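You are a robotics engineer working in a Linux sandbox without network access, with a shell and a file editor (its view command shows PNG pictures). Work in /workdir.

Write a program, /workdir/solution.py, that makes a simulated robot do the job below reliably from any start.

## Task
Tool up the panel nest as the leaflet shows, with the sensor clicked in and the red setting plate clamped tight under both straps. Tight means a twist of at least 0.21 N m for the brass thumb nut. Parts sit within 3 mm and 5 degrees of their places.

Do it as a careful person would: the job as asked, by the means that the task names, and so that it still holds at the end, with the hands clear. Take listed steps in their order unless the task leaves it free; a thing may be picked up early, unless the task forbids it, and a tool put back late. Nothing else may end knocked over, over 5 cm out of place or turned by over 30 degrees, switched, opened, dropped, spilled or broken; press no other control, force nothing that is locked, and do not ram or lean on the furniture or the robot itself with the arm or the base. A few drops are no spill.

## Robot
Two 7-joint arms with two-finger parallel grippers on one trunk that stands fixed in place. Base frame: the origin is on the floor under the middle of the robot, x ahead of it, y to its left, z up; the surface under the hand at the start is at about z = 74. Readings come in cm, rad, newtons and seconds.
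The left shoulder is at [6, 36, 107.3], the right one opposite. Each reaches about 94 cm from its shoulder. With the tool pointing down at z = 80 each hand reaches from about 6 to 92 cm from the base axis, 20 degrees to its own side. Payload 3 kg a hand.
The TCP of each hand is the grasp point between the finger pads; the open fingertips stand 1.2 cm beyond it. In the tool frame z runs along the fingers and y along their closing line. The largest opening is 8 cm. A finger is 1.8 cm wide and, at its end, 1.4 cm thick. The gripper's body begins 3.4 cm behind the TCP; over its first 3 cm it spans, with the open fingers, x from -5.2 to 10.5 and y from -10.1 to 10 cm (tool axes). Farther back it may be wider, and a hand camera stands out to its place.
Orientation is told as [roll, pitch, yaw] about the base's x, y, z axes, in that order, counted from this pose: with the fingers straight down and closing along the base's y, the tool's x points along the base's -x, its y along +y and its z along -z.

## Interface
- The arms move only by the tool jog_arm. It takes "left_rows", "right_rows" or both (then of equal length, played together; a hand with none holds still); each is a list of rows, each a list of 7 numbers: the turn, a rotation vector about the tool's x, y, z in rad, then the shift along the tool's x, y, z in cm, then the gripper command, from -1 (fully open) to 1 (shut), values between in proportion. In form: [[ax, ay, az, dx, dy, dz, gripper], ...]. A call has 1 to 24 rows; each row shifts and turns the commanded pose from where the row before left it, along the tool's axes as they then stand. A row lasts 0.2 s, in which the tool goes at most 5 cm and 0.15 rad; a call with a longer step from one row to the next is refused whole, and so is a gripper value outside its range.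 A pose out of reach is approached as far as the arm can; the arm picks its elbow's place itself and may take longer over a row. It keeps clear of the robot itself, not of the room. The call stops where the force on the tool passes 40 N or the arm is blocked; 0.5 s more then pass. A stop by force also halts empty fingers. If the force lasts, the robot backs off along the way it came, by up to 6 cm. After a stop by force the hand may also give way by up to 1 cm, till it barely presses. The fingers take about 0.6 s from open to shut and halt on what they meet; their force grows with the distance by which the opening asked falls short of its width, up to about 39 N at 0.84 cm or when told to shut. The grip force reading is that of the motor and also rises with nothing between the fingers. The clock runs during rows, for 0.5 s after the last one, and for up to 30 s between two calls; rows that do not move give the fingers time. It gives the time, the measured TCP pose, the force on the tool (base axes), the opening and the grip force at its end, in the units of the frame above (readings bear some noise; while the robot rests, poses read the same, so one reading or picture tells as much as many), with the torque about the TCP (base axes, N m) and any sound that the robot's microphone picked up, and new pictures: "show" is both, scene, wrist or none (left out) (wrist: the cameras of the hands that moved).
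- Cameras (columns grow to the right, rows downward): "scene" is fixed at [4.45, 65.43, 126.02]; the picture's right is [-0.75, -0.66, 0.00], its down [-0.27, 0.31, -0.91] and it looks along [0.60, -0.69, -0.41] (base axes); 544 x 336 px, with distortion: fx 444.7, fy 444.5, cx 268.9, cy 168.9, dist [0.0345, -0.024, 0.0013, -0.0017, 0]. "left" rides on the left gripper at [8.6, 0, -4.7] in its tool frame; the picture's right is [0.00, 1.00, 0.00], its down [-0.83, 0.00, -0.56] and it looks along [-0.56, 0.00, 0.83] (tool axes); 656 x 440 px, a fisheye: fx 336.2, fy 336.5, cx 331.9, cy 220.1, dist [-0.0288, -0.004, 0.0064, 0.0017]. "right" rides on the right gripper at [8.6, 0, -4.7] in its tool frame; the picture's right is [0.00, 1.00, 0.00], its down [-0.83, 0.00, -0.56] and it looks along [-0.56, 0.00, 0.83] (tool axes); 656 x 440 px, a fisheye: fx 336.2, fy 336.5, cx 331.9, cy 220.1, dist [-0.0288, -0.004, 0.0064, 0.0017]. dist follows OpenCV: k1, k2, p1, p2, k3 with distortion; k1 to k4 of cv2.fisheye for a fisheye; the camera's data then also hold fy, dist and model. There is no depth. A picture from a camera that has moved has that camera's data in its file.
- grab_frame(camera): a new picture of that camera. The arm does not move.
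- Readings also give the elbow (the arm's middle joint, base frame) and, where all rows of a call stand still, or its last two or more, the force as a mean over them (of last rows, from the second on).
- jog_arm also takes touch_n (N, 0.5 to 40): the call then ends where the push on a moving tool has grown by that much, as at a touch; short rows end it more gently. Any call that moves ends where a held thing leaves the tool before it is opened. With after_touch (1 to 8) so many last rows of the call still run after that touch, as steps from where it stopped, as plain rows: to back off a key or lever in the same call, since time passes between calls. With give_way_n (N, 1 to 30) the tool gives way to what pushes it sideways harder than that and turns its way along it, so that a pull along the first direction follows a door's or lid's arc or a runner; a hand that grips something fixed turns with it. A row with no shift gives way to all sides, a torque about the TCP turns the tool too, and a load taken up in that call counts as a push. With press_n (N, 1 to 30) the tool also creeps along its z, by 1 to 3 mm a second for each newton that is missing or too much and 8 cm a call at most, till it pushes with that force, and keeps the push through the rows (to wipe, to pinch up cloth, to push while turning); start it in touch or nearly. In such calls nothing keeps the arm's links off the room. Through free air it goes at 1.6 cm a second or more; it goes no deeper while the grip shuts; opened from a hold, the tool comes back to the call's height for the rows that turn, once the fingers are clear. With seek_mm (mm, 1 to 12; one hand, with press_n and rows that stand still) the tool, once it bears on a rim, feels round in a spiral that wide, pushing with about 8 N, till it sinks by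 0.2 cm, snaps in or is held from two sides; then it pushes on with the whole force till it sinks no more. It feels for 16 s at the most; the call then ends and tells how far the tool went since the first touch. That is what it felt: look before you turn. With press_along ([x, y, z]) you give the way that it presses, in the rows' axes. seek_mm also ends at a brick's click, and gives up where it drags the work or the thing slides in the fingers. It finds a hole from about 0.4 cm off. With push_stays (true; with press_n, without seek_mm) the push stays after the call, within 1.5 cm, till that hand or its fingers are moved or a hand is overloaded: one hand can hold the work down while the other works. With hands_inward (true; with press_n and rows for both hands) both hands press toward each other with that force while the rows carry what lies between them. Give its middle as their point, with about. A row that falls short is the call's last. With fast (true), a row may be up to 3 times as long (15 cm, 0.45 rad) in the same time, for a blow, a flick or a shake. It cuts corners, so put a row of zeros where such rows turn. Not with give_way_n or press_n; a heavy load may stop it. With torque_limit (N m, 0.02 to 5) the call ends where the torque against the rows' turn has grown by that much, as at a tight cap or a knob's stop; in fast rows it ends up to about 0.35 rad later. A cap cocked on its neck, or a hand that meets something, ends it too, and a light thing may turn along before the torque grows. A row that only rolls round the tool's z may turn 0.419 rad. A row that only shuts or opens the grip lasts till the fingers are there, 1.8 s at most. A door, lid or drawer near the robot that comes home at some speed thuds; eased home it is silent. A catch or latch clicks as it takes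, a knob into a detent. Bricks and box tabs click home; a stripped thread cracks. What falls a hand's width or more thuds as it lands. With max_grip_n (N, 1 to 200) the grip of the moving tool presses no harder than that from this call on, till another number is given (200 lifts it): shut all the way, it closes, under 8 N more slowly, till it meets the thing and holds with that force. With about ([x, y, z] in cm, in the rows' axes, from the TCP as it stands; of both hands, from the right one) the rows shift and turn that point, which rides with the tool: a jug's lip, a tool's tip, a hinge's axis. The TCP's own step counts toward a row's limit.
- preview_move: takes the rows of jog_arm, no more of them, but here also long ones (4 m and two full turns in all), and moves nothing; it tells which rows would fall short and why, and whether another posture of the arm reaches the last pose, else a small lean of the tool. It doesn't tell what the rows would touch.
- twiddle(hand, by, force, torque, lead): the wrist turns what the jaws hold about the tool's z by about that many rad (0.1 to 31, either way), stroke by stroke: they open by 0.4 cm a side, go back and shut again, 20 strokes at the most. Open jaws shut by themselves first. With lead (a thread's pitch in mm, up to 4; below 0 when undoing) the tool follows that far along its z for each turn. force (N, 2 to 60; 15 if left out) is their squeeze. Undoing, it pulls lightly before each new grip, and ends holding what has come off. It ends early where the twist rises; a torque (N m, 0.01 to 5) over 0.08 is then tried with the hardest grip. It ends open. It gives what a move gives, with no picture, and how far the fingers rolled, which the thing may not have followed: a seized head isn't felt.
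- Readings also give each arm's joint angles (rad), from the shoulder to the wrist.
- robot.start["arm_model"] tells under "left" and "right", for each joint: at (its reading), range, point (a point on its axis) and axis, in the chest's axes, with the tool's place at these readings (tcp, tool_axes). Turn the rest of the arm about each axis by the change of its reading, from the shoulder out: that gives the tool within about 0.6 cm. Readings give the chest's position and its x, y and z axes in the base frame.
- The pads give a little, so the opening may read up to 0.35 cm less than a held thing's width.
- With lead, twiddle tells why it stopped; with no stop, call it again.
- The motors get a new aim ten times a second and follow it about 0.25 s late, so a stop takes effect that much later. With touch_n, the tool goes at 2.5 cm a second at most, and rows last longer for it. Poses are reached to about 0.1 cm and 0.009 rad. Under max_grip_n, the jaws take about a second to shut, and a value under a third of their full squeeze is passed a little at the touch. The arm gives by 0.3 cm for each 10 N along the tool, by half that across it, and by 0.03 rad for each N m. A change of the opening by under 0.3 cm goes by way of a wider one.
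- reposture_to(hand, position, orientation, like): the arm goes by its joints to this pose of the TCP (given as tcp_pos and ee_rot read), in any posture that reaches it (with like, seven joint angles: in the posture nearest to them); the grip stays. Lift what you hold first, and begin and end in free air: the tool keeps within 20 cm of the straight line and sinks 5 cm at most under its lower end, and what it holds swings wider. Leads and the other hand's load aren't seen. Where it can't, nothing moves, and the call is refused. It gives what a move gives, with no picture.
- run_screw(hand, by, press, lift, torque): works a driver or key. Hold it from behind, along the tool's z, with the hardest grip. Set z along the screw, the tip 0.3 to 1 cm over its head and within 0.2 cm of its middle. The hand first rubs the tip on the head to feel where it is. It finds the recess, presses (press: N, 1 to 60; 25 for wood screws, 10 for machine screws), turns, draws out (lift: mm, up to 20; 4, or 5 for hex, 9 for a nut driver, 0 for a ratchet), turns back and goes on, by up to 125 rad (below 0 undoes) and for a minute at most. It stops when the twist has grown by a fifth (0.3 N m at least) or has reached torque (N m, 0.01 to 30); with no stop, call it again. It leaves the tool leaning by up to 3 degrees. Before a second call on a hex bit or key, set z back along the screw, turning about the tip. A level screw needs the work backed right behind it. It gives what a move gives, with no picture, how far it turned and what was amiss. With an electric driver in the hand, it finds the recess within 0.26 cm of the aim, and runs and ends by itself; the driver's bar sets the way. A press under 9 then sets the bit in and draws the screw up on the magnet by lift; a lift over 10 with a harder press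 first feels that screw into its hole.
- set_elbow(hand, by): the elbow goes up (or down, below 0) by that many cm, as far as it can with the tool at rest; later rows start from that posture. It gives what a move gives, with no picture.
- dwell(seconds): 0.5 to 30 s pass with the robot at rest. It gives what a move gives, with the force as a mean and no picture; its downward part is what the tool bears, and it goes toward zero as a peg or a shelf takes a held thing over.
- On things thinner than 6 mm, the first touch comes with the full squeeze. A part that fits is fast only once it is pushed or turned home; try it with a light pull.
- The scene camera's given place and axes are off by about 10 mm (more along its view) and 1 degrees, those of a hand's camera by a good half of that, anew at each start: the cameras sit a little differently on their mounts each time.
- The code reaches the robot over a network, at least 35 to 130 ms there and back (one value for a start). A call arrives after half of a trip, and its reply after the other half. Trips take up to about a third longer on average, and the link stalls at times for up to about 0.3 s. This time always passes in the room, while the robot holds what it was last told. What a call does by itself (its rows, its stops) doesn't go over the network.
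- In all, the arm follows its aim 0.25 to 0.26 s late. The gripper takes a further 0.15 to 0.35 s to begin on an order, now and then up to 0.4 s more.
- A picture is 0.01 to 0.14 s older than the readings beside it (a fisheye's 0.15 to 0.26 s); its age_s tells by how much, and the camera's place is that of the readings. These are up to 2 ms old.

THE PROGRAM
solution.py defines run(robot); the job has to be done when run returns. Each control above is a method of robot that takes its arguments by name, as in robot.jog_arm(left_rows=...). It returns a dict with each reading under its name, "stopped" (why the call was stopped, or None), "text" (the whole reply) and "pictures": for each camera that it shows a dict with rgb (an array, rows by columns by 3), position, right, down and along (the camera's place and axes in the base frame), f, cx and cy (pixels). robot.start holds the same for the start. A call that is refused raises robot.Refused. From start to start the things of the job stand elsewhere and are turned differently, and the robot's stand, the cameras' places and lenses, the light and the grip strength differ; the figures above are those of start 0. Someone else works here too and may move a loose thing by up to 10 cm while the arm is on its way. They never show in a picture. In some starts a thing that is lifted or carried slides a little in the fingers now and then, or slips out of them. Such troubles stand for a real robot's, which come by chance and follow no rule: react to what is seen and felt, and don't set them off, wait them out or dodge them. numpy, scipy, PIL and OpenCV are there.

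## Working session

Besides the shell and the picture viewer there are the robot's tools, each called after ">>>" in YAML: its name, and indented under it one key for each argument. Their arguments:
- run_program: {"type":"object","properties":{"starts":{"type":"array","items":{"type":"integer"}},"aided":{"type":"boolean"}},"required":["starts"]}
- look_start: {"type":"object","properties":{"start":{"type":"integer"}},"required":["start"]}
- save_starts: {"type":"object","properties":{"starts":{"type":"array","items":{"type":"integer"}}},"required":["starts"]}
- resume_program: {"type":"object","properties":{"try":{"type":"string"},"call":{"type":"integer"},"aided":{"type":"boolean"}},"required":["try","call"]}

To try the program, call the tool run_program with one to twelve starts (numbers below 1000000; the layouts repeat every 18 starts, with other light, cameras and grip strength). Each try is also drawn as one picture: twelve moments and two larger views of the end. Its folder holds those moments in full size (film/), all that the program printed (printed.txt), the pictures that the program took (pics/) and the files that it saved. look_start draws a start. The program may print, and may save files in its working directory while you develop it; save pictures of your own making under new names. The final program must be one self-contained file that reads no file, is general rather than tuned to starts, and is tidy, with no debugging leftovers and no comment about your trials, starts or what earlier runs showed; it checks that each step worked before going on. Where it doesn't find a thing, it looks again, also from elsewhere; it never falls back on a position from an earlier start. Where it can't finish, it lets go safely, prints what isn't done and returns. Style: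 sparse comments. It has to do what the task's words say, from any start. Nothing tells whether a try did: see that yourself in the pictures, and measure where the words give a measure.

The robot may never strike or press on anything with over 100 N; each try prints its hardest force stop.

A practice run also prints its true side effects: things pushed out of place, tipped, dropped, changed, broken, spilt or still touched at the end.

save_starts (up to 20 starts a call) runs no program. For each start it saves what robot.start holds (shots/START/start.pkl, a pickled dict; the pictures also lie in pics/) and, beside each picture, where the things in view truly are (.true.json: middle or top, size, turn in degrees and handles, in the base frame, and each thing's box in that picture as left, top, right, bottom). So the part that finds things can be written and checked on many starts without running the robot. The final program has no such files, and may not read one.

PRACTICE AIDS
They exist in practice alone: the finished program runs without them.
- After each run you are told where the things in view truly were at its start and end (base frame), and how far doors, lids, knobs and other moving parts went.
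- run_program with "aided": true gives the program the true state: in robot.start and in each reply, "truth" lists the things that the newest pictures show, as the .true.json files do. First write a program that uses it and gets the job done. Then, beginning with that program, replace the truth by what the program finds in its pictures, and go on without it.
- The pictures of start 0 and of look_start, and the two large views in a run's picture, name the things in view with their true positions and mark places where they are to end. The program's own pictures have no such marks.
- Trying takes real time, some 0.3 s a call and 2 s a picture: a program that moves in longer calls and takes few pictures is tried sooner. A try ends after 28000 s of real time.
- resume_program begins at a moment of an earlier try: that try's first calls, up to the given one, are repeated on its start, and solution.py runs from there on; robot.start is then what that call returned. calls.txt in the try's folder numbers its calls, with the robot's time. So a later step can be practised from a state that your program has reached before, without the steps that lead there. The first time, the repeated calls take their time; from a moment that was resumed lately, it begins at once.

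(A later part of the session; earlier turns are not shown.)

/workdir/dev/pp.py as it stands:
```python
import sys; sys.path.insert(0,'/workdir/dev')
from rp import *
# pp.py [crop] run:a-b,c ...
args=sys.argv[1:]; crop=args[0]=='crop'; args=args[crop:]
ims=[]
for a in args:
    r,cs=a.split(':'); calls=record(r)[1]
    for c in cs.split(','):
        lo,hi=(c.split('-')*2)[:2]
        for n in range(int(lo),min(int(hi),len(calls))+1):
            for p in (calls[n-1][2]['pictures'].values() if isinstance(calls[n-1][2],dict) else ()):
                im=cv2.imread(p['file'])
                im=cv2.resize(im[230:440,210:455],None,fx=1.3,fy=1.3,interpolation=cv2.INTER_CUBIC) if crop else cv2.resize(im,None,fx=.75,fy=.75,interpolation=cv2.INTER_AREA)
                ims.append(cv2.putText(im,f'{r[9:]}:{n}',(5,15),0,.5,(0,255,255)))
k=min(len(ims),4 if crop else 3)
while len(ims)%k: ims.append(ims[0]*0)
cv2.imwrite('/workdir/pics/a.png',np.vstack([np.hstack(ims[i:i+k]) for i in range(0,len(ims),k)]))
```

```bash
cd /workdir && dev/lg 012_start29 380 640 | cut -c1-220
```

```text
380 737s L 8r [42 49.88 102.14] [0 0.2 0 ] F [0 -1 -1] Mz 0.01 o 4.25 
381 739s L reposture_to {'position': [42.0, 50.0, 102.0], 'like': [-0.0, -0.34, -0.33, 2.52, -0.18, 1.14, -0.21], 'orientation': [0.0, 0.2, 0.0]} [41.99 50.01 102.01] [0.01 0.2 0 ] F [0 0 -1] Mz -0.01 o 4.25 
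382 744s R 24r [83.05 -4.66 81.08] [-0.18 0.33 2.48] F [0 0 0] Mz -0.03 o 2.86 
383 745s R 1r [83.37 -4.35 81.01] [-0.18 0.34 2.5 ] F [0 0 0] Mz 0.02 o 2.86 
384 746s R 3r [83.37 -4.34 80.98] [-0.18 0.34 2.5 ] F [0 0 0] Mz 0.04 o 4.42 
385 748s R 2r [83.62 -4.17 79.46] [-0.18 0.34 2.5 ] F [0 0 0] Mz 0.0 o 4.42 
386 748s R 1r LOOK [83.62 -4.18 79.47] [-0.18 0.34 2.5 ] F [0 0 -1] Mz 0.03 o 4.42 
387 749s R 2r {'touch_n': 5} [83.74 -4.15 78.89] [-0.18 0.34 2.5 ] F [-1 -1 -1] Mz -0.01 o 4.42 
388 752s R 9r {'touch_n': 5} [83.84 -3.84 76.64] [-0.18 0.34 2.5 ] F [0 0 0] Mz -0.01 o 4.42 
389 753s R 4r {'touch_n': 4} [83.91 -3.78 76.37] [-0.18 0.34 2.51] F [0 -1 0] Mz 0.01 o 4.42 
390 755s R 3r [83.96 -3.72 76.68] [-0.19 0.34 2.5 ] F [1 0 6] Mz 0.06 o 2.95 
391 756s R 3r [83.95 -3.72 76.68] [-0.19 0.34 2.5 ] F [-2 0 4] Mz 0.03 o 2.95 
392 758s R 5r [83.94 -3.71 80.38] [-0.18 0.34 2.51] F [0 0 -1] Mz -0.01 o 2.95 
> see_held right
393 758s R 1r LOOK [83.95 -3.71 80.37] [-0.18 0.34 2.51] F [0 0 0] Mz -0.02 o 2.95 
 held moved [0.22 0 -0.15] [0 2.7 -5.1] mid [0.43 0.51 0.88] score 0.64
> seat right
394 760s R 4r [83.9 -3.75 83.04] [-0.18 0.34 2.51] F [0 0 0] Mz 0.0 o 2.95 
395 763s R 10r [65.05 -10.64 82.91] [0 -0.04 3.05] F [-1 0 -1] Mz 0.04 o 2.95 
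396 764s R 4r [65 -10.59 80.39] [0 -0.04 3.06] F [0 0 0] Mz -0.04 o 2.95 
> see_held right
397 765s R 1r LOOK [64.99 -10.59 80.4 ] [0 -0.04 3.06] F [0 0 0] Mz -0.03 o 2.95 
 held moved [0 0 0] [0 0 0] mid [0.43 0.51 0.88] score 0.58
398 766s R 3r {'touch_n': 5} [64.96 -10.61 79.38] [0 -0.04 3.05] F [0 0 0] Mz 0.0 o 2.95 
399 768s R 9r {'touch_n': 3} [64.99 -10.61 79.07] [0 -0.04 3.05] F [0 0 0] Mz -0.04 o 2.95 stopped in row 6: TOUCH
400 776s R 5r {'press_n': 8, 'seek_mm': 4} [64.92 -10.74 77.96] [0 -0.04 3.12] F [0 0 1] Mz 0.01 o 2.92 went: [-0.04, -0.14, -1.08]|stopped in row 5: SANK
> let_go right 4.30 [0 0 4]
401 778s R 3r [64.92 -10.74 77.96] [0 -0.04 3.12] F [0 0 0] Mz 0.02 o 4.33 
402 779s R 5r [64.98 -10.7 81.84] [0 -0.04 3.12] F [-1 0 -1] Mz 0.0 o 4.33 
403 780s R 1r LOOK [64.98 -10.7 81.86] [0 -0.04 3.12] F [0 0 -1] Mz 0.0 o 4.33 
> inspect [61.38 17.84 75.46]
404 786s R 24r [42.34 -49.19 101.8 ] [0.01 0.2 0.06] F [1 -1 1] Mz -0.01 o 4.33 
405 786s R 2r [41.91 -50 102.11] [0 0.2 0 ] F [0 1 0] Mz 0.01 o 4.33 
406 790s L 13r [65.49 11.49 84.71] [0 0.01 0 ] F [1 0 0] Mz 0.0 o 4.25 
407 790s L 1r LOOK [65.51 11.53 84.73] [0 0 0] F [0 0 0] Mz -0.01 o 4.25 
408 792s L 6r [62.38 24.47 83.19] [0 0 0] F [0 1 0] Mz -0.01 o 4.25 
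409 793s L 1r LOOK [62.39 24.43 83.2 ] [0 0 0] F [0 1 0] Mz 0.03 o 4.25 
< inspect (v,v) 0s
> taking left corner locator[61.41 17.85 75.46] t90 s0.76 f
< taking (inf,None) 0s
> taking right corner locator[61.41 17.85 75.46] t90 s0.76 f
< taking (inf,None) 1s
> taking left corner locator[61.41 17.85 75.46] t90 s0.76 f
< taking (4.64,G(p[1.52 1.18 1 ] y[0 0 -1] z[-1 0 0] w2.0 o3.2)) 4s
> taking right corner locator[61.41 17.85 75.46] t90 s0.76 f
< taking (4.68,G(p[1.31 1.22 1 ] y[0 0 1] z[-0.83 -0.56 0 ] w2.0 o3.2)) 3s
> taking left corner locator[61.41 17.85 75.46] t90 s0.76 f
< taking (2.35,G(p[0.36 0.36 1.65] y[0.71 -0.71 0 ] z[-0.5 -0.5 -0.71] w4.2 o5.4)) 2s
> taking right corner locator[61.41 17.85 75.46] t90 s0.76 f
< taking (2.35,G(p[0.36 0.36 1.65] y[0.71 -0.71 0 ] z[-0.5 -0.5 -0.71] w4.2 o5.4)) 1s
> pick left corner locator[61.41 17.85 75.46] t90 s0.76 G(p[0.36 0.36 1.65] y[0.71 -0.71 0 ] z[-0.5 -0.5 -0.71] w4.2 o5.4) (v,v)
410 810s L 24r [61.03 18.2 80.79] [0.2 0.7 -2.49] F [0 0 0] Mz 0.01 o 4.25 
411 811s L 4r [60.86 17.59 80.52] [0.01 0.79 -2.77] F [0 0 0] Mz -0.04 o 4.25 
412 813s L 3r [60.85 17.55 80.52] [0 0.79 -2.78] F [0 0 0] Mz 0.02 o 5.46 
413 814s L 2r [60.8 17.66 79.14] [0.01 0.78 -2.78] F [0 0 -1] Mz -0.01 o 5.46 
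414 814s L 1r LOOK [60.79 17.65 79.17] [0.01 0.78 -2.79] F [1 0 1] Mz -0.03 o 5.46 
415 816s L 2r {'touch_n': 5} [60.85 17.63 78.48] [-0.01 0.79 -2.79] F [0 0 -1] Mz 0.03 o 5.46 
416 818s L 10r {'touch_n': 5} [60.77 17.61 76.23] [-0.01 0.79 -2.79] F [-1 0 -1] Mz -0.01 o 5.46 
417 820s L 5r {'touch_n': 4} [60.82 17.64 75.73] [0.01 0.79 -2.78] F [0 0 0] Mz 0.01 o 5.46 
418 821s L 3r [60.82 17.63 75.72] [0.01 0.79 -2.78] F [0 0 0] Mz -0.02 o 4.16 
419 823s L 3r [60.82 17.63 75.72] [0.01 0.79 -2.78] F [0 0 -1] Mz -0.02 o 4.16 
420 824s L 5r [60.79 17.64 79.73] [0.01 0.79 -2.78] F [0 -1 0] Mz -0.03 o 4.16 
> see_held left
421 825s L 1r LOOK [60.83 17.66 79.71] [0.01 0.79 -2.78] F [0 0 -1] Mz -0.02 o 4.16 
 held moved [-0.08 0 0.08] [0 0 0] mid [0.17 0 0.71] score 0.70
> put_down left
422 827s L 4r [60.83 17.69 81 ] [0.01 0.79 -2.78] F [0 0 0] Mz 0.01 o 4.16 
423 830s L 14r [50.24 30.03 81.42] [0 -0.65 -2.88] F [-1 0 0] Mz -0.03 o 4.16 
> see_held left
424 831s L 1r LOOK [50.27 30.03 81.4 ] [0 -0.65 -2.88] F [0 1 0] Mz 0.0 o 4.16 
 held moved [0 0 0] [0 0 0] mid [0.17 0 0.71] score 0.72
425 834s L 13r {'touch_n': 4} [50.32 30.05 77.57] [0 -0.65 -2.87] F [0 1 0] Mz 0.01 o 4.16 
426 838s L 13r {'touch_n': 2} [50.31 30.07 76.77] [0 -0.64 -2.88] F [0 0 -2] Mz -0.02 o 4.16 stopped in row 13: TOUCH
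> let_go left 5.90 [0 0 4]
427 839s L 3r [50.31 30.06 76.77] [0 -0.64 -2.88] F [0 0 0] Mz 0.03 o 5.9 
428 840s L 4r [50.19 30.02 80.79] [0 -0.64 -2.88] F [0 -1 1] Mz 0.0 o 5.9 
> inspect [49.12 15.8 75.6 ]
429 842s L 7r [43.55 20.84 84.94] [0 0 -2.88] F [0 0 0] Mz -0.01 o 5.9 
430 843s L 1r LOOK [43.55 20.86 84.94] [0 0 -2.88] F [0 -1 0] Mz 0.0 o 5.9 
431 845s L 6r [49.78 9.18 83.35] [0 0 -2.88] F [0 1 0] Mz -0.01 o 5.9 
432 846s L 1r LOOK [49.79 9.24 83.31] [0 0 -2.88] F [0 0 0] Mz 0.0 o 5.9 
< inspect (v,v) 0s
> taking left corner locator[49.12 15.79 75.6 ] t28 s0.80 f
< taking (0.91,G(p[0.31 -0.3 2.04] y[0 -1 0] z[0.38 0 -0.92] w3.0 o4.2)) 0s
> pick left corner locator[49.12 15.79 75.6 ] t28 s0.80 G(p[0.31 -0.3 2.04] y[0 -1 0] z[0.38 0 -0.92] w3.0 o4.2) (v,v)
433 850s L 16r [47.68 16.01 80.77] [0.34 0.03 -1.4 ] F [0 0 0] Mz 0.0 o 5.9 
434 852s L 3r [47.68 16.03 80.76] [0.34 0.03 -1.4 ] F [0 0 0] Mz -0.02 o 4.22 
435 853s L 2r [48.23 16.19 79.31] [0.34 0.03 -1.4 ] F [0 0 0] Mz -0.01 o 4.22 
436 854s L 1r LOOK [48.2 16.17 79.39] [0.34 0.03 -1.4 ] F [0 0 1] Mz 0.01 o 4.22 
437 855s L 2r {'touch_n': 5} [48.38 16.26 78.87] [0.34 0.03 -1.4 ] F [0 0 0] Mz -0.01 o 4.22 
438 857s L 8r {'touch_n': 5} [49.06 16.27 76.99] [0.34 0.03 -1.4 ] F [0 1 -1] Mz 0.0 o 4.22 
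439 858s L 4r {'touch_n': 4} [49.07 16.37 76.61] [0.34 0.03 -1.4 ] F [1 0 1] Mz 0.0 o 4.22 
440 860s L 3r [49.08 16.37 76.61] [0.34 0.03 -1.4 ] F [0 0 0] Mz -0.03 o 2.93 
441 861s L 3r [49.08 16.38 76.61] [0.34 0.03 -1.4 ] F [0 0 1] Mz 0.0 o 2.93 
442 863s L 5r [49.15 16.4 80.7 ] [0.34 0.03 -1.4 ] F [1 0 0] Mz -0.04 o 2.93 
> see_held left
443 864s L 1r LOOK [49.13 16.38 80.67] [0.34 0.03 -1.4 ] F [0 -1 -1] Mz 0.01 o 2.93 
 held moved [0 0 0.04] [0 0 0] mid [-0.6 -0.45 0.95] score 0.84
> seat left
444 865s L 4r [49.12 16.35 82.95] [0.34 0.03 -1.4 ] F [0 0 0] Mz -0.03 o 2.93 
445 867s L 8r [65.85 1.49 82.96] [0 0.39 -1.57] F [0 1 -1] Mz -0.01 o 2.93 
446 869s L 4r [65.78 1.3 80.48] [0 0.39 -1.57] F [0 -1 -1] Mz -0.01 o 2.93 
> see_held left
447 870s L 1r LOOK [65.79 1.31 80.5 ] [0 0.39 -1.57] F [-1 0 -1] Mz -0.02 o 2.93 
 held moved [0 0 0] [0 0 0] mid [-0.6 -0.45 0.95] score 0.79
448 871s L 3r {'touch_n': 5} [65.72 1.41 79.59] [0 0.39 -1.57] F [0 0 0] Mz 0.0 o 2.93 
449 873s L 9r {'touch_n': 3} [65.76 1.4 78.92] [0 0.4 -1.57] F [-1 0 0] Mz 0.02 o 2.93 stopped in row 9: TOUCH
450 881s L 5r {'press_n': 8, 'seek_mm': 4} [65.7 1.37 78.1 ] [0.01 0.4 -1.56] F [0 0 -1] Mz -0.04 o 2.93 went: [-0.08, -0.03, 0.02]|stopped in row 5: SANK
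> let_go left 4.20 [0 0 4]
451 883s L 3r [65.7 1.38 78.1 ] [0.01 0.4 -1.56] F [0 0 1] Mz 0.02 o 4.22 
452 884s L 5r [65.73 1.32 82.06] [0.01 0.4 -1.56] F [0 0 1] Mz 0.03 o 4.22 
453 885s L 1r LOOK [65.73 1.32 82.06] [0.01 0.4 -1.56] F [0 0 0] Mz 0.0 o 4.22 
> inspect [50.03 30 76.1 ]
454 888s L 10r [43.69 25.79 85.54] [0 0 -1.57] F [-1 0 0] Mz -0.03 o 4.22 
455 889s L 1r LOOK [43.71 25.75 85.54] [0 0 -1.57] F [0 0 -1] Mz 0.03 o 4.22 
456 890s L 6r [56.57 29.1 83.86] [0 0 -1.57] F [0 0 0] Mz -0.01 o 4.22 
457 891s L 1r LOOK [56.57 29.08 83.88] [0 0 -1.57] F [0 0 0] Mz 0.01 o 4.22 
< inspect (v,v) 1s
> taking left corner locator[51.7 30.45 75.6 ] t28 s0.92 f
< taking (1.15,G(p[-0.3 0.31 2.04] y[1 0 0] z[0 0.38 -0.92] w3.0 o4.2)) 1s
> pick left corner locator[51.7 30.45 75.6 ] t28 s0.92 G(p[-0.3 0.31 2.04] y[1 0 0] z[0 0.38 -0.92] w3.0 o4.2) (v,v)
458 895s L 9r [53.11 30.17 80.71] [-0.34 0.04 -2.16] F [0 0 0] Mz -0.01 o 4.22 
459 896s L 3r [53.13 30.17 80.73] [-0.34 0.04 -2.16] F [0 0 0] Mz 0.0 o 4.22 
460 897s L 2r [52.65 30.37 79.44] [-0.34 0.03 -2.16] F [0 -1 0] Mz 0.0 o 4.22 
461 898s L 1r LOOK [52.66 30.39 79.42] [-0.34 0.03 -2.16] F [1 0 0] Mz -0.03 o 4.22 
462 899s L 2r {'touch_n': 5} [52.63 30.49 78.88] [-0.34 0.04 -2.17] F [0 0 0] Mz -0.03 o 4.22 
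463 902s L 9r {'touch_n': 5} [52.02 30.84 76.97] [-0.34 0.03 -2.16] F [0 0 0] Mz 0.0 o 4.22 
464 903s L 4r {'touch_n': 4} [51.89 30.92 76.68] [-0.34 0.03 -2.17] F [-1 0 0] Mz -0.01 o 4.22 
465 905s L 3r [51.89 30.91 76.67] [-0.34 0.03 -2.17] F [-1 0 0] Mz -0.01 o 2.92 
466 906s L 3r [51.9 30.91 76.67] [-0.34 0.03 -2.17] F [0 0 0] Mz -0.03 o 2.92 
467 908s L 5r [51.93 30.97 80.67] [-0.34 0.03 -2.17] F [0 -1 0] Mz 0.03 o 2.92 
> see_held left
468 908s L 1r LOOK [51.91 30.97 80.63] [-0.34 0.03 -2.17] F [0 0 -1] Mz 0.01 o 2.92 
 held moved [0 0 0.07] [0 0 0] mid [-0.53 0.45 1.03] score 0.90
> seat left
469 910s L 4r [51.84 31.05 83.04] [-0.34 0.03 -2.17] F [0 0 -1] Mz -0.02 o 2.92 
## CHAOS corner locator
470 914s L 15r [74.76 -10.67 83 ] [0 0.4 3.14] F [0 0 0] Mz 0.0 o 3.7 
471 915s L 3r [74.8 -10.68 83.05] [0 0.4 3.14] F [0 0 1] Mz 0.01 o 3.7 
472 918s L 8r [74.79 -10.69 83.07] [0 0.4 3.14] F [0 0 -1] Mz -0.01 o 0.0 
## Setback: the corner locator slipped out of the fingers
> recover the corner locator slipped out of the fingers
473 919s L 3r [74.79 -10.69 83.07] [0 0.4 3.14] F [-1 0 0] Mz -0.03 o 1.0 
474 921s L 5r [74.82 -10.75 88.06] [0 0.4 3.14] F [0 0 0] Mz 0.02 o 1.0 
> inspect [74.7 -11.14 77 ] 12 16
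475 922s L 6r [70.54 -4.74 86.26] [0 0.01 3.14] F [0 0 -1] Mz -0.01 o 1.0 
476 923s L 1r LOOK [70.55 -4.75 86.27] [0 0.01 3.14] F [0 1 0] Mz 0.0 o 1.0 
477 926s L 9r [68.62 -15.34 84.12] [0.01 0.29 2.64] F [-1 0 1] Mz -0.02 o 1.0 
478 927s L 1r LOOK [68.61 -15.35 84.11] [0.01 0.29 2.64] F [0 0 0] Mz 0.03 o 1.0 
< inspect (v,v) 7s
> inspect [74.71 -13.12 77.03]
479 936s L 9r [70.61 -6.82 86.35] [0 0 -3.14] F [-1 0 0] Mz -0.02 o 1.0 
480 937s L 1r LOOK [70.6 -6.85 86.37] [0 0 -3.14] F [0 1 0] Mz 0.01 o 1.0 
481 940s L 9r [68.68 -17.25 84.12] [-0.01 0.29 2.64] F [1 0 0] Mz 0.02 o 1.0 
482 940s L 1r LOOK [68.67 -17.24 84.09] [-0.01 0.29 2.64] F [0 0 0] Mz 0.01 o 1.0 
< inspect (v,v) 1s
> taking left corner locator[74.7 -13.13 77.03] t90 s0.71 f
< taking (inf,None) 1s
> taking right corner locator[74.7 -13.13 77.03] t90 s0.71 f
< taking (inf,None) 1s
> taking left corner locator[74.7 -13.13 77.03] t90 s0.71 f
< taking (2.36,G(p[-1.95 0.6 1.19] y[0 -1 0] z[0.92 0 0.38] w1.2 o2.4)) 1s
> taking right corner locator[74.7 -13.13 77.03] t90 s0.71 f
< taking (3.92,G(p[-1.71 0.6 1.05] y[0 1 0] z[1 0 0] w1.2 o2.4)) 4s
> taking left corner locator[74.7 -13.13 77.03] t90 s0.71 f
< taking (2.59,G(p[-1.56 0.6 1.19] y[0 -1 0] z[0.92 0 0.38] w1.2 o2.4)) 1s
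> taking right corner locator[74.7 -13.13 77.03] t90 s0.71 f
< taking (1.17,G(p[-1.58 0.6 1.27] y[0 -1 0] z[0.98 0 -0.2 ] w1.2 o2.4)) 1s
> pick right corner locator[74.7 -13.13 77.03] t90 s0.71 G(p[-1.58 0.6 1.27] y[0 -1 0] z[0.98 0 -0.2 ] w1.2 o2.4) (v,v)
483 955s L 24r [46.97 38.16 98.6 ] [-0.09 0.07 -0.65] F [0 -1 0] Mz -0.01 o 1.0 
484 957s L 7r [42.26 50.13 101.75] [-0.01 0.2 -0.01] F [0 0 0] Mz -0.03 o 1.0 
485 962s R 22r [75.15 -12.8 82.47] [0 -0.2 2.62] F [0 0 -1] Mz 0.01 o 4.33 
486 964s R 3r [75.15 -12.81 82.48] [0 -0.2 2.62] F [0 0 -1] Mz 0.01 o 2.45 
487 965s R 2r [75.22 -12.95 81.04] [0 -0.2 2.62] F [0 0 0] Mz 0.0 o 2.45 
488 965s R 1r LOOK [75.21 -12.95 81.05] [0 -0.2 2.62] F [1 -1 0] Mz 0.02 o 2.45 
489 966s R 2r {'touch_n': 5} [75.19 -12.83 80.52] [0 -0.2 2.62] F [0 1 0] Mz 0.0 o 2.45 
490 968s R 6r {'touch_n': 5} [75.12 -12.85 79.17] [0 -0.2 2.61] F [0 0 0] Mz -0.02 o 2.45 
491 970s R 5r {'touch_n': 4} [75.11 -12.87 78.84] [0 -0.2 2.61] F [0 0 1] Mz 0.04 o 2.45 
492 972s R 3r [75.14 -12.9 78.8 ] [0 -0.19 2.62] F [0 0 0] Mz -0.01 o 1.14 
493 973s R 3r [75.13 -12.9 78.8 ] [0 -0.19 2.62] F [0 1 1] Mz 0.04 o 1.14 
494 974s R 5r [75.06 -12.9 82.75] [0 -0.19 2.62] F [0 0 -1] Mz -0.03 o 1.14 
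> see_held right
495 975s R 1r LOOK [75.07 -12.93 82.73] [0 -0.19 2.62] F [0 1 0] Mz 0.01 o 1.14 
 held moved [-0.02 0 -0.08] [0 0 0] mid [0.07 0.45 1.7 ] score 0.85
> put_down right
496 977s R 4r [75.14 -12.9 85.01] [0 -0.19 2.62] F [0 0 1] Mz 0.02 o 1.14 
497 980s R 11r [46.13 -19.88 84.85] [0.19 0.81 2.8 ] F [-1 0 0] Mz -0.01 o 1.14 
498 981s R 4r [46.05 -19.96 81.48] [0.19 0.81 2.8 ] F [0 0 0] Mz -0.04 o 1.14 
> see_held right
499 982s R 1r LOOK [46.06 -19.96 81.47] [0.19 0.81 2.8 ] F [0 -1 -2] Mz -0.01 o 1.14 
 held moved [0 0 0] [0 0 0] mid [0.07 0.45 1.7 ] score 0.84
500 985s R 13r {'touch_n': 4} [46.21 -19.75 77.88] [0.2 0.81 2.8 ] F [0 0 -1] Mz 0.02 o 1.14 
501 989s R 15r {'touch_n': 2} [46.06 -19.82 76.82] [0.21 0.81 2.81] F [0 0 0] Mz -0.03 o 1.14 stopped in row 15: TOUCH
> let_go right 2.80 [0.26 0.5 3.96]
502 990s R 3r [46.07 -19.82 76.83] [0.21 0.81 2.81] F [0 1 0] Mz -0.02 o 2.85 
503 992s R 4r [46.38 -19.33 80.79] [0.21 0.81 2.81] F [-1 0 0] Mz -0.06 o 2.82 
> inspect [46.92 -20.96 75.79]
504 994s R 9r [45.66 -13.53 85.08] [0 0.01 2.72] F [0 0 0] Mz 0.02 o 2.82 
505 995s R 1r LOOK [45.66 -13.52 85.1 ] [0 0.01 2.71] F [0 1 0] Mz -0.01 o 2.82 
506 997s R 6r [43.3 -26.5 83.47] [-0.01 0 2.71] F [-1 0 0] Mz 0.02 o 2.82 
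507 998s R 1r LOOK [43.31 -26.48 83.48] [0 0 2.71] F [0 0 -1] Mz -0.02 o 2.82 
< inspect (v,v) 1s
> taking right corner locator[46.7 -20.67 75.6 ] t28 s0.67 f
< taking (0.70,G(p[0.31 -0.3 2.14] y[0 -1 0] z[0.2 0 -0.98] w3.0 o4.2)) 0s
> pick right corner locator[46.7 -20.67 75.6 ] t28 s0.67 G(p[0.31 -0.3 2.14] y[0 -1 0] z[0.2 0 -0.98] w3.0 o4.2) (v,v)
508 1000s R 6r [47.78 -19.73 80.89] [0.34 -0.16 2.57] F [0 0 0] Mz 0.02 o 2.82 
509 1002s R 3r [47.81 -19.76 80.88] [0.34 -0.15 2.57] F [0 0 0] Mz -0.01 o 4.23 
510 1003s R 2r [47.6 -20.14 79.42] [0.34 -0.15 2.57] F [0 -1 0] Mz -0.01 o 4.23 
511 1004s R 1r LOOK [47.59 -20.13 79.44] [0.34 -0.15 2.57] F [0 0 0] Mz -0.03 o 4.23 
512 1005s R 2r {'touch_n': 5} [47.55 -20.31 79.05] [0.35 -0.15 2.57] F [0 1 0] Mz 0.01 o 4.23 
513 1007s R 9r {'touch_n': 5} [47.25 -20.92 77.06] [0.35 -0.16 2.57] F [0 0 0] Mz 0.02 o 4.23 
514 1008s R 4r {'touch_n': 4} [47.15 -20.94 76.7 ] [0.34 -0.15 2.58] F [0 0 0] Mz 0.03 o 4.23 
515 1011s R 3r [47.16 -20.94 76.71] [0.34 -0.15 2.58] F [0 0 0] Mz 0.01 o 2.94 
516 1012s R 3r [47.16 -20.94 76.71] [0.34 -0.15 2.58] F [0 1 -1] Mz 0.0 o 2.94 
517 1013s R 5r [47.2 -20.91 80.73] [0.34 -0.15 2.58] F [0 0 0] Mz 0.01 o 2.94 
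> see_held right
518 1014s R 1r LOOK [47.19 -20.91 80.71] [0.34 -0.15 2.58] F [1 0 0] Mz -0.01 o 2.94 
 held moved [0 0 0] [0 0 0] mid [-0.35 -0.45 1.11] score 0.78
> seat right
519 1016s R 4r [47.25 -20.96 85.04] [0.34 -0.15 2.58] F [0 -1 0] Mz 0.0 o 2.94 
520 1019s R 12r [74.17 -11.28 84.97] [0 0.2 1.57] F [-1 0 0] Mz 0.02 o 2.94 
521 1020s R 4r [74.21 -11.31 80.54] [0 0.2 1.56] F [0 0 0] Mz -0.01 o 2.94 
> see_held right
522 1021s R 1r LOOK [74.2 -11.31 80.54] [0 0.2 1.56] F [0 0 0] Mz -0.02 o 2.94 
 held moved [0 0 0] [0 0 0] mid [-0.35 -0.45 1.11] score 0.80
523 1022s R 3r {'touch_n': 5} [74.26 -11.29 79.75] [0.01 0.2 1.57] F [1 0 0] Mz -0.03 o 2.94 
524 1025s R 10r {'touch_n': 3} [74.25 -11.3 78.62] [0 0.2 1.57] F [-1 0 -1] Mz 0.02 o 2.94 
525 1027s R 6r {'touch_n': 4} [74.28 -11.27 78.14] [0 0.2 1.57] F [1 -1 0] Mz 0.01 o 2.94 stopped in row 6: TOUCH
> let_go right 4.20 [0 0 4]
526 1029s R 3r [74.27 -11.23 78.14] [0 0.19 1.57] F [0 -1 -1] Mz -0.01 o 4.26 
527 1030s R 5r [74.25 -11.26 82.1 ] [0 0.19 1.57] F [0 0 0] Mz 0.01 o 4.26 
528 1031s R 1r LOOK [74.26 -11.25 82.09] [0 0.19 1.57] F [0 1 0] Mz -0.03 o 4.26 
> review sensor lifter shoe corner locator
529 1033s R 6r [77.52 -1.52 89.94] [0 0.01 1.57] F [-1 0 1] Mz 0.01 o 4.26 
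530 1034s R 1r LOOK [77.53 -1.54 89.93] [0 0 1.57] F [0 0 0] Mz 0.0 o 4.26 
531 1036s R 6r [62.17 -5.39 88.16] [0 0 1.57] F [0 0 0] Mz 0.0 o 4.26 
532 1036s R 1r LOOK [62.14 -5.4 88.17] [0 0 1.57] F [0 0 0] Mz -0.02 o 4.26 
< review True 0s
> inspect [80.16 -25.37 74.4 ]
533 1039s R 8r [83.79 -18.7 83.69] [0 0 2.07] F [0 0 1] Mz 0.0 o 4.26 
534 1040s R 1r LOOK [83.8 -18.72 83.65] [0 0 2.06] F [-1 0 0] Mz 0.0 o 4.26 
535 1042s R 6r [73.85 -27.52 82.1 ] [0 0 2.06] F [0 0 0] Mz -0.02 o 4.26 
536 1042s R 1r LOOK [73.83 -27.55 82.11] [0 0 2.06] F [0 1 -1] Mz 0.0 o 4.26 
< inspect (v,v) 6s
> taking right setting plate[80.11 -25.32 74.4 ] t0 s0.81 f
< taking (0.07,G(p[0 0 2.74] y[0.5 -0.87 0 ] z[0 0 -1] w2.5 o3.7)) 0s
> pick right setting plate[80.11 -25.32 74.4 ] t0 s0.81 G(p[0 0 2.74] y[0.5 -0.87 0 ] z[0 0 -1] w2.5 o3.7) (v,v)
537 1050s R 4r [80.28 -25.29 80.66] [-0.01 0 2.19] F [1 0 1] Mz 0.03 o 4.26 
538 1051s R 3r [80.22 -25.32 80.57] [-0.01 0 2.19] F [0 0 -1] Mz 0.02 o 3.73 
539 1052s R 2r [80.09 -25.34 79.2 ] [0 0.01 2.19] F [0 0 0] Mz 0.03 o 3.73 
540 1053s R 1r LOOK [80.1 -25.34 79.23] [0 0.01 2.19] F [0 0 0] Mz -0.02 o 3.73 
541 1054s R 2r {'touch_n': 5} [80.2 -25.27 78.62] [0.01 0 2.19] F [0 0 0] Mz 0.01 o 3.73 
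542 1056s R 6r {'touch_n': 5} [80.07 -25.3 77.14] [-0.01 0 2.19] F [0 0 0] Mz -0.01 o 3.73 
543 1057s R 5r {'touch_n': 4} [80.14 -25.38 76.73] [0.01 -0.01 2.18] F [0 0 0] Mz -0.03 o 3.73 
544 1059s R 3r [80.14 -25.39 76.74] [0 -0.01 2.19] F [-2 1 0] Mz 0.02 o 2.56 
545 1060s R 3r [80.14 -25.39 76.74] [0 -0.01 2.19] F [-1 -1 0] Mz -0.02 o 2.56 
546 1062s R 5r [80.11 -25.39 80.66] [0.01 -0.01 2.18] F [0 0 -4] Mz -0.02 o 2.57 
> see_held right
547 1063s R 1r LOOK [80.13 -25.4 80.69] [0.01 -0.01 2.18] F [0 0 -2] Mz 0.0 o 2.57 
 held moved [0 0 0] [0 0 0] mid [-0.07 0 2.34] score 0.84
> seat right
548 1064s R 4r [79.98 -25.35 85.09] [0.01 -0.01 2.18] F [0 0 -2] Mz 0.02 o 2.57 
## CHAOS setting plate
549 1068s R 13r [70.16 -4.97 84.81] [0.01 0 -2.62] F [-1 0 0] Mz 0.0 o 3.34 
550 1069s R 3r [70.16 -4.97 84.81] [0.01 0 -2.62] F [0 0 0] Mz 0.0 o 3.34 
551 1072s R 8r [70.16 -4.97 84.81] [0.01 0 -2.61] F [1 1 0] Mz -0.02 o 0.01 
## Setback: the setting plate slipped out of the fingers
> recover the setting plate slipped out of the fingers
552 1073s R 3r [70.16 -4.97 84.81] [0.01 0 -2.61] F [-1 -1 0] Mz 0.0 o 1.0 
> inspect [70.11 -5.02 77 ] 12 16
553 1075s R 5r [63.32 -1.62 86.36] [0 0 -2.61] F [0 0 0] Mz -0.02 o 1.0 
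554 1076s R 1r LOOK [63.34 -1.63 86.35] [0 0 -2.61] F [0 0 -1] Mz -0.01 o 1.0 
555 1078s R 6r [72.45 -11.25 84.7 ] [0 0 -2.61] F [0 0 1] Mz 0.0 o 1.0 
556 1078s R 1r LOOK [72.41 -11.22 84.69] [0 0 -2.61] F [0 1 0] Mz 0.02 o 1.0 
< inspect (v,v) 12s
> inspect [69.7 -4.98 77.6 ]
557 1092s R 6r [63 -1.54 87.03] [0 0 -2.61] F [0 -1 0] Mz 0.02 o 1.0 
558 1093s R 1r LOOK [63.01 -1.56 87.01] [0 0 -2.61] F [0 0 0] Mz 0.0 o 1.0 
559 1095s R 6r [72.12 -11.17 85.28] [0 0 -2.61] F [0 0 0] Mz -0.02 o 1.0 
560 1096s R 1r LOOK [72.13 -11.19 85.31] [0 0 -2.61] F [0 0 0] Mz -0.01 o 1.0 
< inspect (v,v) 13s
> taking right setting plate[69.68 -4.99 77.61] t0 s0.78 f
< taking (0.13,G(p[0 0 2.74] y[0.5 -0.87 0 ] z[0 0 -1] w2.5 o3.7)) 0s
> pick right setting plate[69.68 -4.99 77.61] t0 s0.78 G(p[0 0 2.74] y[0.5 -0.87 0 ] z[0 0 -1] w2.5 o3.7) (v,v)
561 1111s R 4r [69.69 -4.99 83.83] [0.01 -0.01 -2.6 ] F [0 0 0] Mz 0.02 o 1.0 
562 1112s R 3r [69.7 -4.99 83.85] [0.01 -0.01 -2.6 ] F [0 0 0] Mz 0.0 o 3.7 
563 1113s R 2r [69.7 -5.01 82.4 ] [0 0 -2.6] F [0 0 1] Mz -0.01 o 3.7 
564 1114s R 1r LOOK [69.69 -5.04 82.39] [0 0 -2.6] F [-1 -1 -1] Mz 0.04 o 3.7 
565 1115s R 2r {'touch_n': 5} [69.61 -4.93 81.8 ] [0.01 -0.01 -2.6 ] F [1 -1 1] Mz 0.0 o 3.7 
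566 1117s R 6r {'touch_n': 5} [69.75 -4.95 80.33] [0 0 -2.6] F [0 0 0] Mz 0.01 o 3.7 
567 1118s R 4r {'touch_n': 4} [69.69 -5 80 ] [0 -0.01 -2.6 ] F [0 0 -1] Mz 0.02 o 3.7 
568 1120s R 3r [69.68 -5 80.01] [0 -0.01 -2.6 ] F [0 0 0] Mz -0.02 o 2.55 
569 1121s R 3r [69.68 -5 80.01] [0 -0.01 -2.6 ] F [0 0 0] Mz -0.03 o 2.55 
570 1123s R 5r [69.6 -5 83.94] [0 -0.01 -2.6 ] F [0 0 -3] Mz -0.04 o 2.55 
> see_held right
571 1124s R 1r LOOK [69.6 -5 83.93] [0 -0.01 -2.6 ] F [0 0 -3] Mz 0.01 o 2.55 
 held moved [0 0 0] [0 0 0] mid [0.02 0 2.4 ] score 0.77
> seat right
572 1125s R 4r [70.08 -5.01 82.24] [0 0 -2.61] F [-1 0 -2] Mz 0.02 o 2.55 
> see_held right
573 1126s R 1r LOOK [70.05 -5 82.23] [0 0 -2.61] F [0 -1 -2] Mz -0.03 o 2.55 
 held moved [0 0 0] [0 0 0] mid [0.02 0 2.4 ] score 0.73
574 1128s R 3r {'touch_n': 5} [70.03 -4.97 81.32] [0 -0.01 -2.61] F [0 0 -2] Mz -0.01 o 2.55 
575 1130s R 10r {'touch_n': 3} [69.93 -4.97 80.42] [0 -0.01 -2.62] F [-1 0 -3] Mz -0.02 o 2.55 
576 1132s R 6r {'touch_n': 4} [70.01 -4.97 80.01] [0 0 -2.62] F [0 0 -3] Mz 0.0 o 2.55 stopped in row 6: TOUCH
> let_go right 3.80 [0 0 4]
577 1134s R 3r [70.01 -4.97 80.01] [0 0 -2.62] F [0 0 1] Mz 0.02 o 3.75 
578 1135s R 5r [69.95 -5.01 84.05] [0 0 -2.62] F [0 0 0] Mz 0.01 o 3.75 
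579 1136s R 1r LOOK [69.94 -5.01 84.03] [0 0 -2.62] F [0 0 -1] Mz -0.04 o 3.75 
> inspect [57.2 -4.06 76.08]
580 1138s R 7r [50.5 -0.72 85.33] [0 0 -2.62] F [0 -1 0] Mz 0.02 o 3.75 
581 1139s R 1r LOOK [50.52 -0.74 85.32] [0 0 -2.62] F [0 0 0] Mz -0.02 o 3.75 
582 1141s R 6r [59.55 -10.15 83.91] [0 0 -2.62] F [0 0 1] Mz 0.01 o 3.75 
583 1142s R 1r LOOK [59.56 -10.15 83.92] [0 0 -2.62] F [-1 0 0] Mz 0.01 o 3.75 
< inspect (v,v) 0s
> taking right clamp riser[57.21 -4.1 76.08] t0 s0.78 f
< taking (0.39,G(p[0 0 1.84] y[-0.49 -0.87 0 ] z[0 0 -1] w2.0 o3.2)) 1s
> pick right clamp riser[57.21 -4.1 76.08] t0 s0.78 G(p[0 0 1.84] y[-0.49 -0.87 0 ] z[0 0 -1] w2.0 o3.2) (v,v)
584 1145s R 5r [57.2 -4.12 79.51] [0 0 -2.65] F [-1 -1 -1] Mz -0.02 o 3.75 
585 1146s R 3r [57.19 -4.12 79.5 ] [0 0 -2.65] F [0 1 0] Mz 0.04 o 3.13 
586 1147s R 2r [57.31 -4.09 78.02] [0 0 -2.65] F [0 1 0] Mz 0.04 o 3.13 
587 1148s R 1r LOOK [57.3 -4.1 78.03] [0 0 -2.65] F [0 0 0] Mz 0.01 o 3.13 
588 1149s R 2r {'touch_n': 5} [57.23 -4.17 77.5 ] [0 0 -2.65] F [0 0 -1] Mz -0.01 o 3.13 
589 1151s R 6r {'touch_n': 5} [57.18 -4.09 76.21] [0 0 -2.66] F [-1 0 0] Mz -0.01 o 3.13 
590 1152s R 4r {'touch_n': 4} [57.16 -4.11 75.84] [0 -0.01 -2.65] F [0 0 0] Mz -0.01 o 3.13 
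591 1154s R 3r [57.16 -4.12 75.83] [0 -0.01 -2.65] F [0 0 0] Mz 0.0 o 1.89 
592 1155s R 3r [57.17 -4.12 75.83] [0 -0.01 -2.65] F [-1 -1 0] Mz 0.01 o 1.89 
593 1157s R 5r [57.23 -4.12 79.86] [0 -0.01 -2.65] F [0 0 0] Mz 0.01 o 1.89 
> see_held right
594 1158s R 1r LOOK [57.23 -4.13 79.84] [0 -0.01 -2.65] F [0 0 1] Mz 0.0 o 1.89 
 held moved [0 0 0.03] [0 0 0] mid [0.04 0 -0.22] score 0.84
> seat right
595 1160s R 4r [57.25 -4.03 82.92] [0 -0.01 -2.65] F [1 1 0] Mz 0.0 o 1.89 
596 1163s R 15r [69.99 4.45 83.91] [0 -0.01 1.85] F [0 0 0] Mz -0.01 o 1.89 
> see_held right
597 1164s R 1r LOOK [70 4.46 83.94] [0 -0.01 1.85] F [0 -1 0] Mz -0.02 o 1.89 
 held moved [0 0 0] [0 0 0] mid [0.04 0 -0.22] score 0.78
598 1165s R 3r {'touch_n': 5} [70.02 4.57 82.97] [-0.01 -0.01 1.85] F [0 0 0] Mz 0.02 o 1.89 
599 1168s R 10r {'touch_n': 3} [70.04 4.59 82.1 ] [0 -0.01 1.84] F [0 0 0] Mz 0.01 o 1.89 
600 1173s R 24r {'touch_n': 4} [70.02 4.57 79.17] [0 -0.01 1.84] F [0 1 0] Mz -0.04 o 1.89 
601 1177s R 14r {'touch_n': 4} [70.01 4.62 77.83] [0 -0.01 1.85] F [0 0 1] Mz 0.01 o 1.89 stopped in row 14: TOUCH
> let_go right 3.20 [0 0 4]
602 1178s R 3r [70.01 4.62 77.82] [0 -0.01 1.85] F [0 0 0] Mz 0.01 o 3.23 
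603 1180s R 5r [69.98 4.61 81.83] [0 -0.01 1.85] F [0 0 0] Mz 0.05 o 3.23 
604 1181s R 1r LOOK [69.98 4.62 81.83] [0 -0.01 1.85] F [0 0 0] Mz 0.01 o 3.23 
> inspect [59.22 -18.36 76.08]
605 1182s R 4r [69.95 4.63 82.99] [0 -0.01 1.85] F [0 0 1] Mz 0.01 o 3.23 
606 1184s R 7r [64.15 -12.71 85.35] [0 -0.01 1.85] F [0 0 1] Mz -0.01 o 3.23 
607 1185s R 1r LOOK [64.16 -12.69 85.36] [0 -0.01 1.85] F [-1 -1 1] Mz -0.02 o 3.23 
608 1187s R 6r [52.69 -19.18 83.92] [0 0 1.85] F [0 0 0] Mz 0.01 o 3.23 
609 1188s R 1r LOOK [52.71 -19.17 83.91] [0 0 1.85] F [0 1 1] Mz -0.01 o 3.23 
< inspect (v,v) 0s
> taking right clamp riser[59.2 -18.37 76.08] t0 s0.75 f
< taking (0.32,G(p[0 0 1.84] y[-1 -0.01 0 ] z[0 0 -1] w2.0 o3.2)) 1s
> pick right clamp riser[59.2 -18.37 76.08] t0 s0.75 G(p[0 0 1.84] y[-1 -0.01 0 ] z[0 0 -1] w2.0 o3.2) (v,v)
610 1190s R 5r [59.22 -18.33 79.49] [0 0 1.55] F [0 0 0] Mz 0.01 o 3.23 
611 1191s R 3r [59.22 -18.32 79.49] [0 0 1.55] F [0 0 0] Mz 0.04 o 3.23 
612 1192s R 2r [59.12 -18.39 78.01] [0 0 1.55] F [0 0 0] Mz 0.0 o 3.23 
613 1193s R 1r LOOK [59.1 -18.4 77.98] [0 0 1.55] F [0 0 1] Mz 0.01 o 3.23 
614 1194s R 2r {'touch_n': 5} [59.2 -18.35 77.53] [0 0 1.55] F [0 -1 1] Mz -0.01 o 3.23 
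615 1196s R 6r {'touch_n': 5} [59.24 -18.41 76.28] [0 0 1.55] F [-1 0 -1] Mz 0.0 o 3.23 
616 1197s R 5r {'touch_n': 4} [59.19 -18.42 75.83] [0 0 1.55] F [1 0 0] Mz -0.03 o 3.23 
617 1199s R 3r [59.18 -18.43 75.83] [0 0 1.55] F [0 0 1] Mz 0.03 o 1.95 
618 1200s R 3r [59.18 -18.43 75.83] [0 0 1.55] F [0 1 0] Mz 0.03 o 1.95 
619 1202s R 5r [59.19 -18.4 79.81] [0 0 1.55] F [-1 0 0] Mz -0.04 o 1.95 
> see_held right
620 1203s R 1r LOOK [59.2 -18.38 79.81] [0 0 1.55] F [1 1 0] Mz -0.01 o 1.95 
 held moved [0 0 0] [0 0 0] mid [-0.04 0 -0.25] score 0.75
> seat right
621 1204s R 4r [59.2 -18.38 80.99] [0 0 1.55] F [0 0 0] Mz -0.01 o 1.95 
622 1206s R 6r [69.91 -14.59 83.74] [0 0 1.58] F [0 0 -1] Mz -0.01 o 1.95 
> see_held right
623 1207s R 1r LOOK [69.92 -14.61 83.76] [0 0 1.58] F [0 0 -1] Mz 0.0 o 1.95 
 held moved [0 0 0] [0 0 0] mid [-0.04 0 -0.25] score 0.83
624 1208s R 3r {'touch_n': 5} [70 -14.46 82.96] [0 0 1.58] F [0 0 0] Mz -0.04 o 1.95 
625 1211s R 10r {'touch_n': 3} [70 -14.59 82.05] [0 0 1.58] F [0 0 -1] Mz -0.03 o 1.95 
626 1216s R 24r {'touch_n': 4} [70.04 -14.62 79.27] [0 0 1.59] F [-1 3 1] Mz 0.01 o 1.95 
627 1220s R 14r {'touch_n': 4} [70.03 -14.58 77.82] [0 0 1.58] F [0 0 0] Mz 0.03 o 1.95 stopped in row 14: TOUCH
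> let_go right 3.20 [0 0 4]
628 1221s R 3r [70.03 -14.58 77.82] [0 0 1.59] F [0 0 0] Mz -0.01 o 3.22 
629 1222s R 5r [70.07 -14.61 81.87] [0 0 1.59] F [0 0 0] Mz 0.01 o 3.22 
630 1223s R 1r LOOK [70.07 -14.59 81.85] [0 0 1.59] F [0 0 -1] Mz -0.08 o 3.22 
> review setting plate clamp riser
631 1225s R 4r [70 -14.61 83.01] [0 0 1.59] F [0 0 -1] Mz 0.0 o 3.22 
632 1227s R 7r [77.44 -1.43 89.82] [0 0.01 1.59] F [0 0 0] Mz 0.02 o 3.22 
633 1228s R 1r LOOK [77.45 -1.45 89.85] [0 0.01 1.59] F [0 0 -1] Mz 0.01 o 3.22 
634 1230s R 6r [62.27 -5.52 88.17] [0 0 1.59] F [-1 0 -1] Mz 0.02 o 3.22 
635 1230s R 1r LOOK [62.28 -5.51 88.15] [0 0 1.59] F [0 0 1] Mz 0.01 o 3.22 
< review True 0s
> inspect [74.18 -35.96 74.48]
636 1233s R 10r [80.45 -31.73 83.76] [0 0 1.59] F [0 0 -1] Mz 0.03 o 3.22 
637 1234s R 1r LOOK [80.45 -31.72 83.79] [0 0 1.59] F [0 0 0] Mz 0.01 o 3.22 
638 1236s R 6r [67.48 -35 82.15] [-0.01 0 1.59] F [0 -1 0] Mz 0.01 o 3.22 
639 1237s R 1r LOOK [67.51 -34.98 82.16] [-0.01 0 1.59] F [1 0 0] Mz -0.01 o 3.22 
< inspect (v,v) 0s
> taking right strap clamp[74.18 -35.97 74.48] t0 s0.82 f
< taking (0.24,G(p[1.4 0 1.51] y[0 -1 0] z[0 0 -1] w2.0 o3.2)) 0s
> pick right strap clamp[74.18 -35.97 74.48] t0 s0.82 G(p[1.4 0 1.51] y[0 -1 0] z[0 0 -1] w2.0 o3.2) (v,v)
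640 1240s R 10r [74.42 -35.91 81.05] [0 0.01 0.52] F [1 0 0] Mz 0.0 o 3.22 
```

```bash
cd /workdir && python dev/pp.py 012_start29:530,532,554,556,579,633
```

```text
(no output)
```

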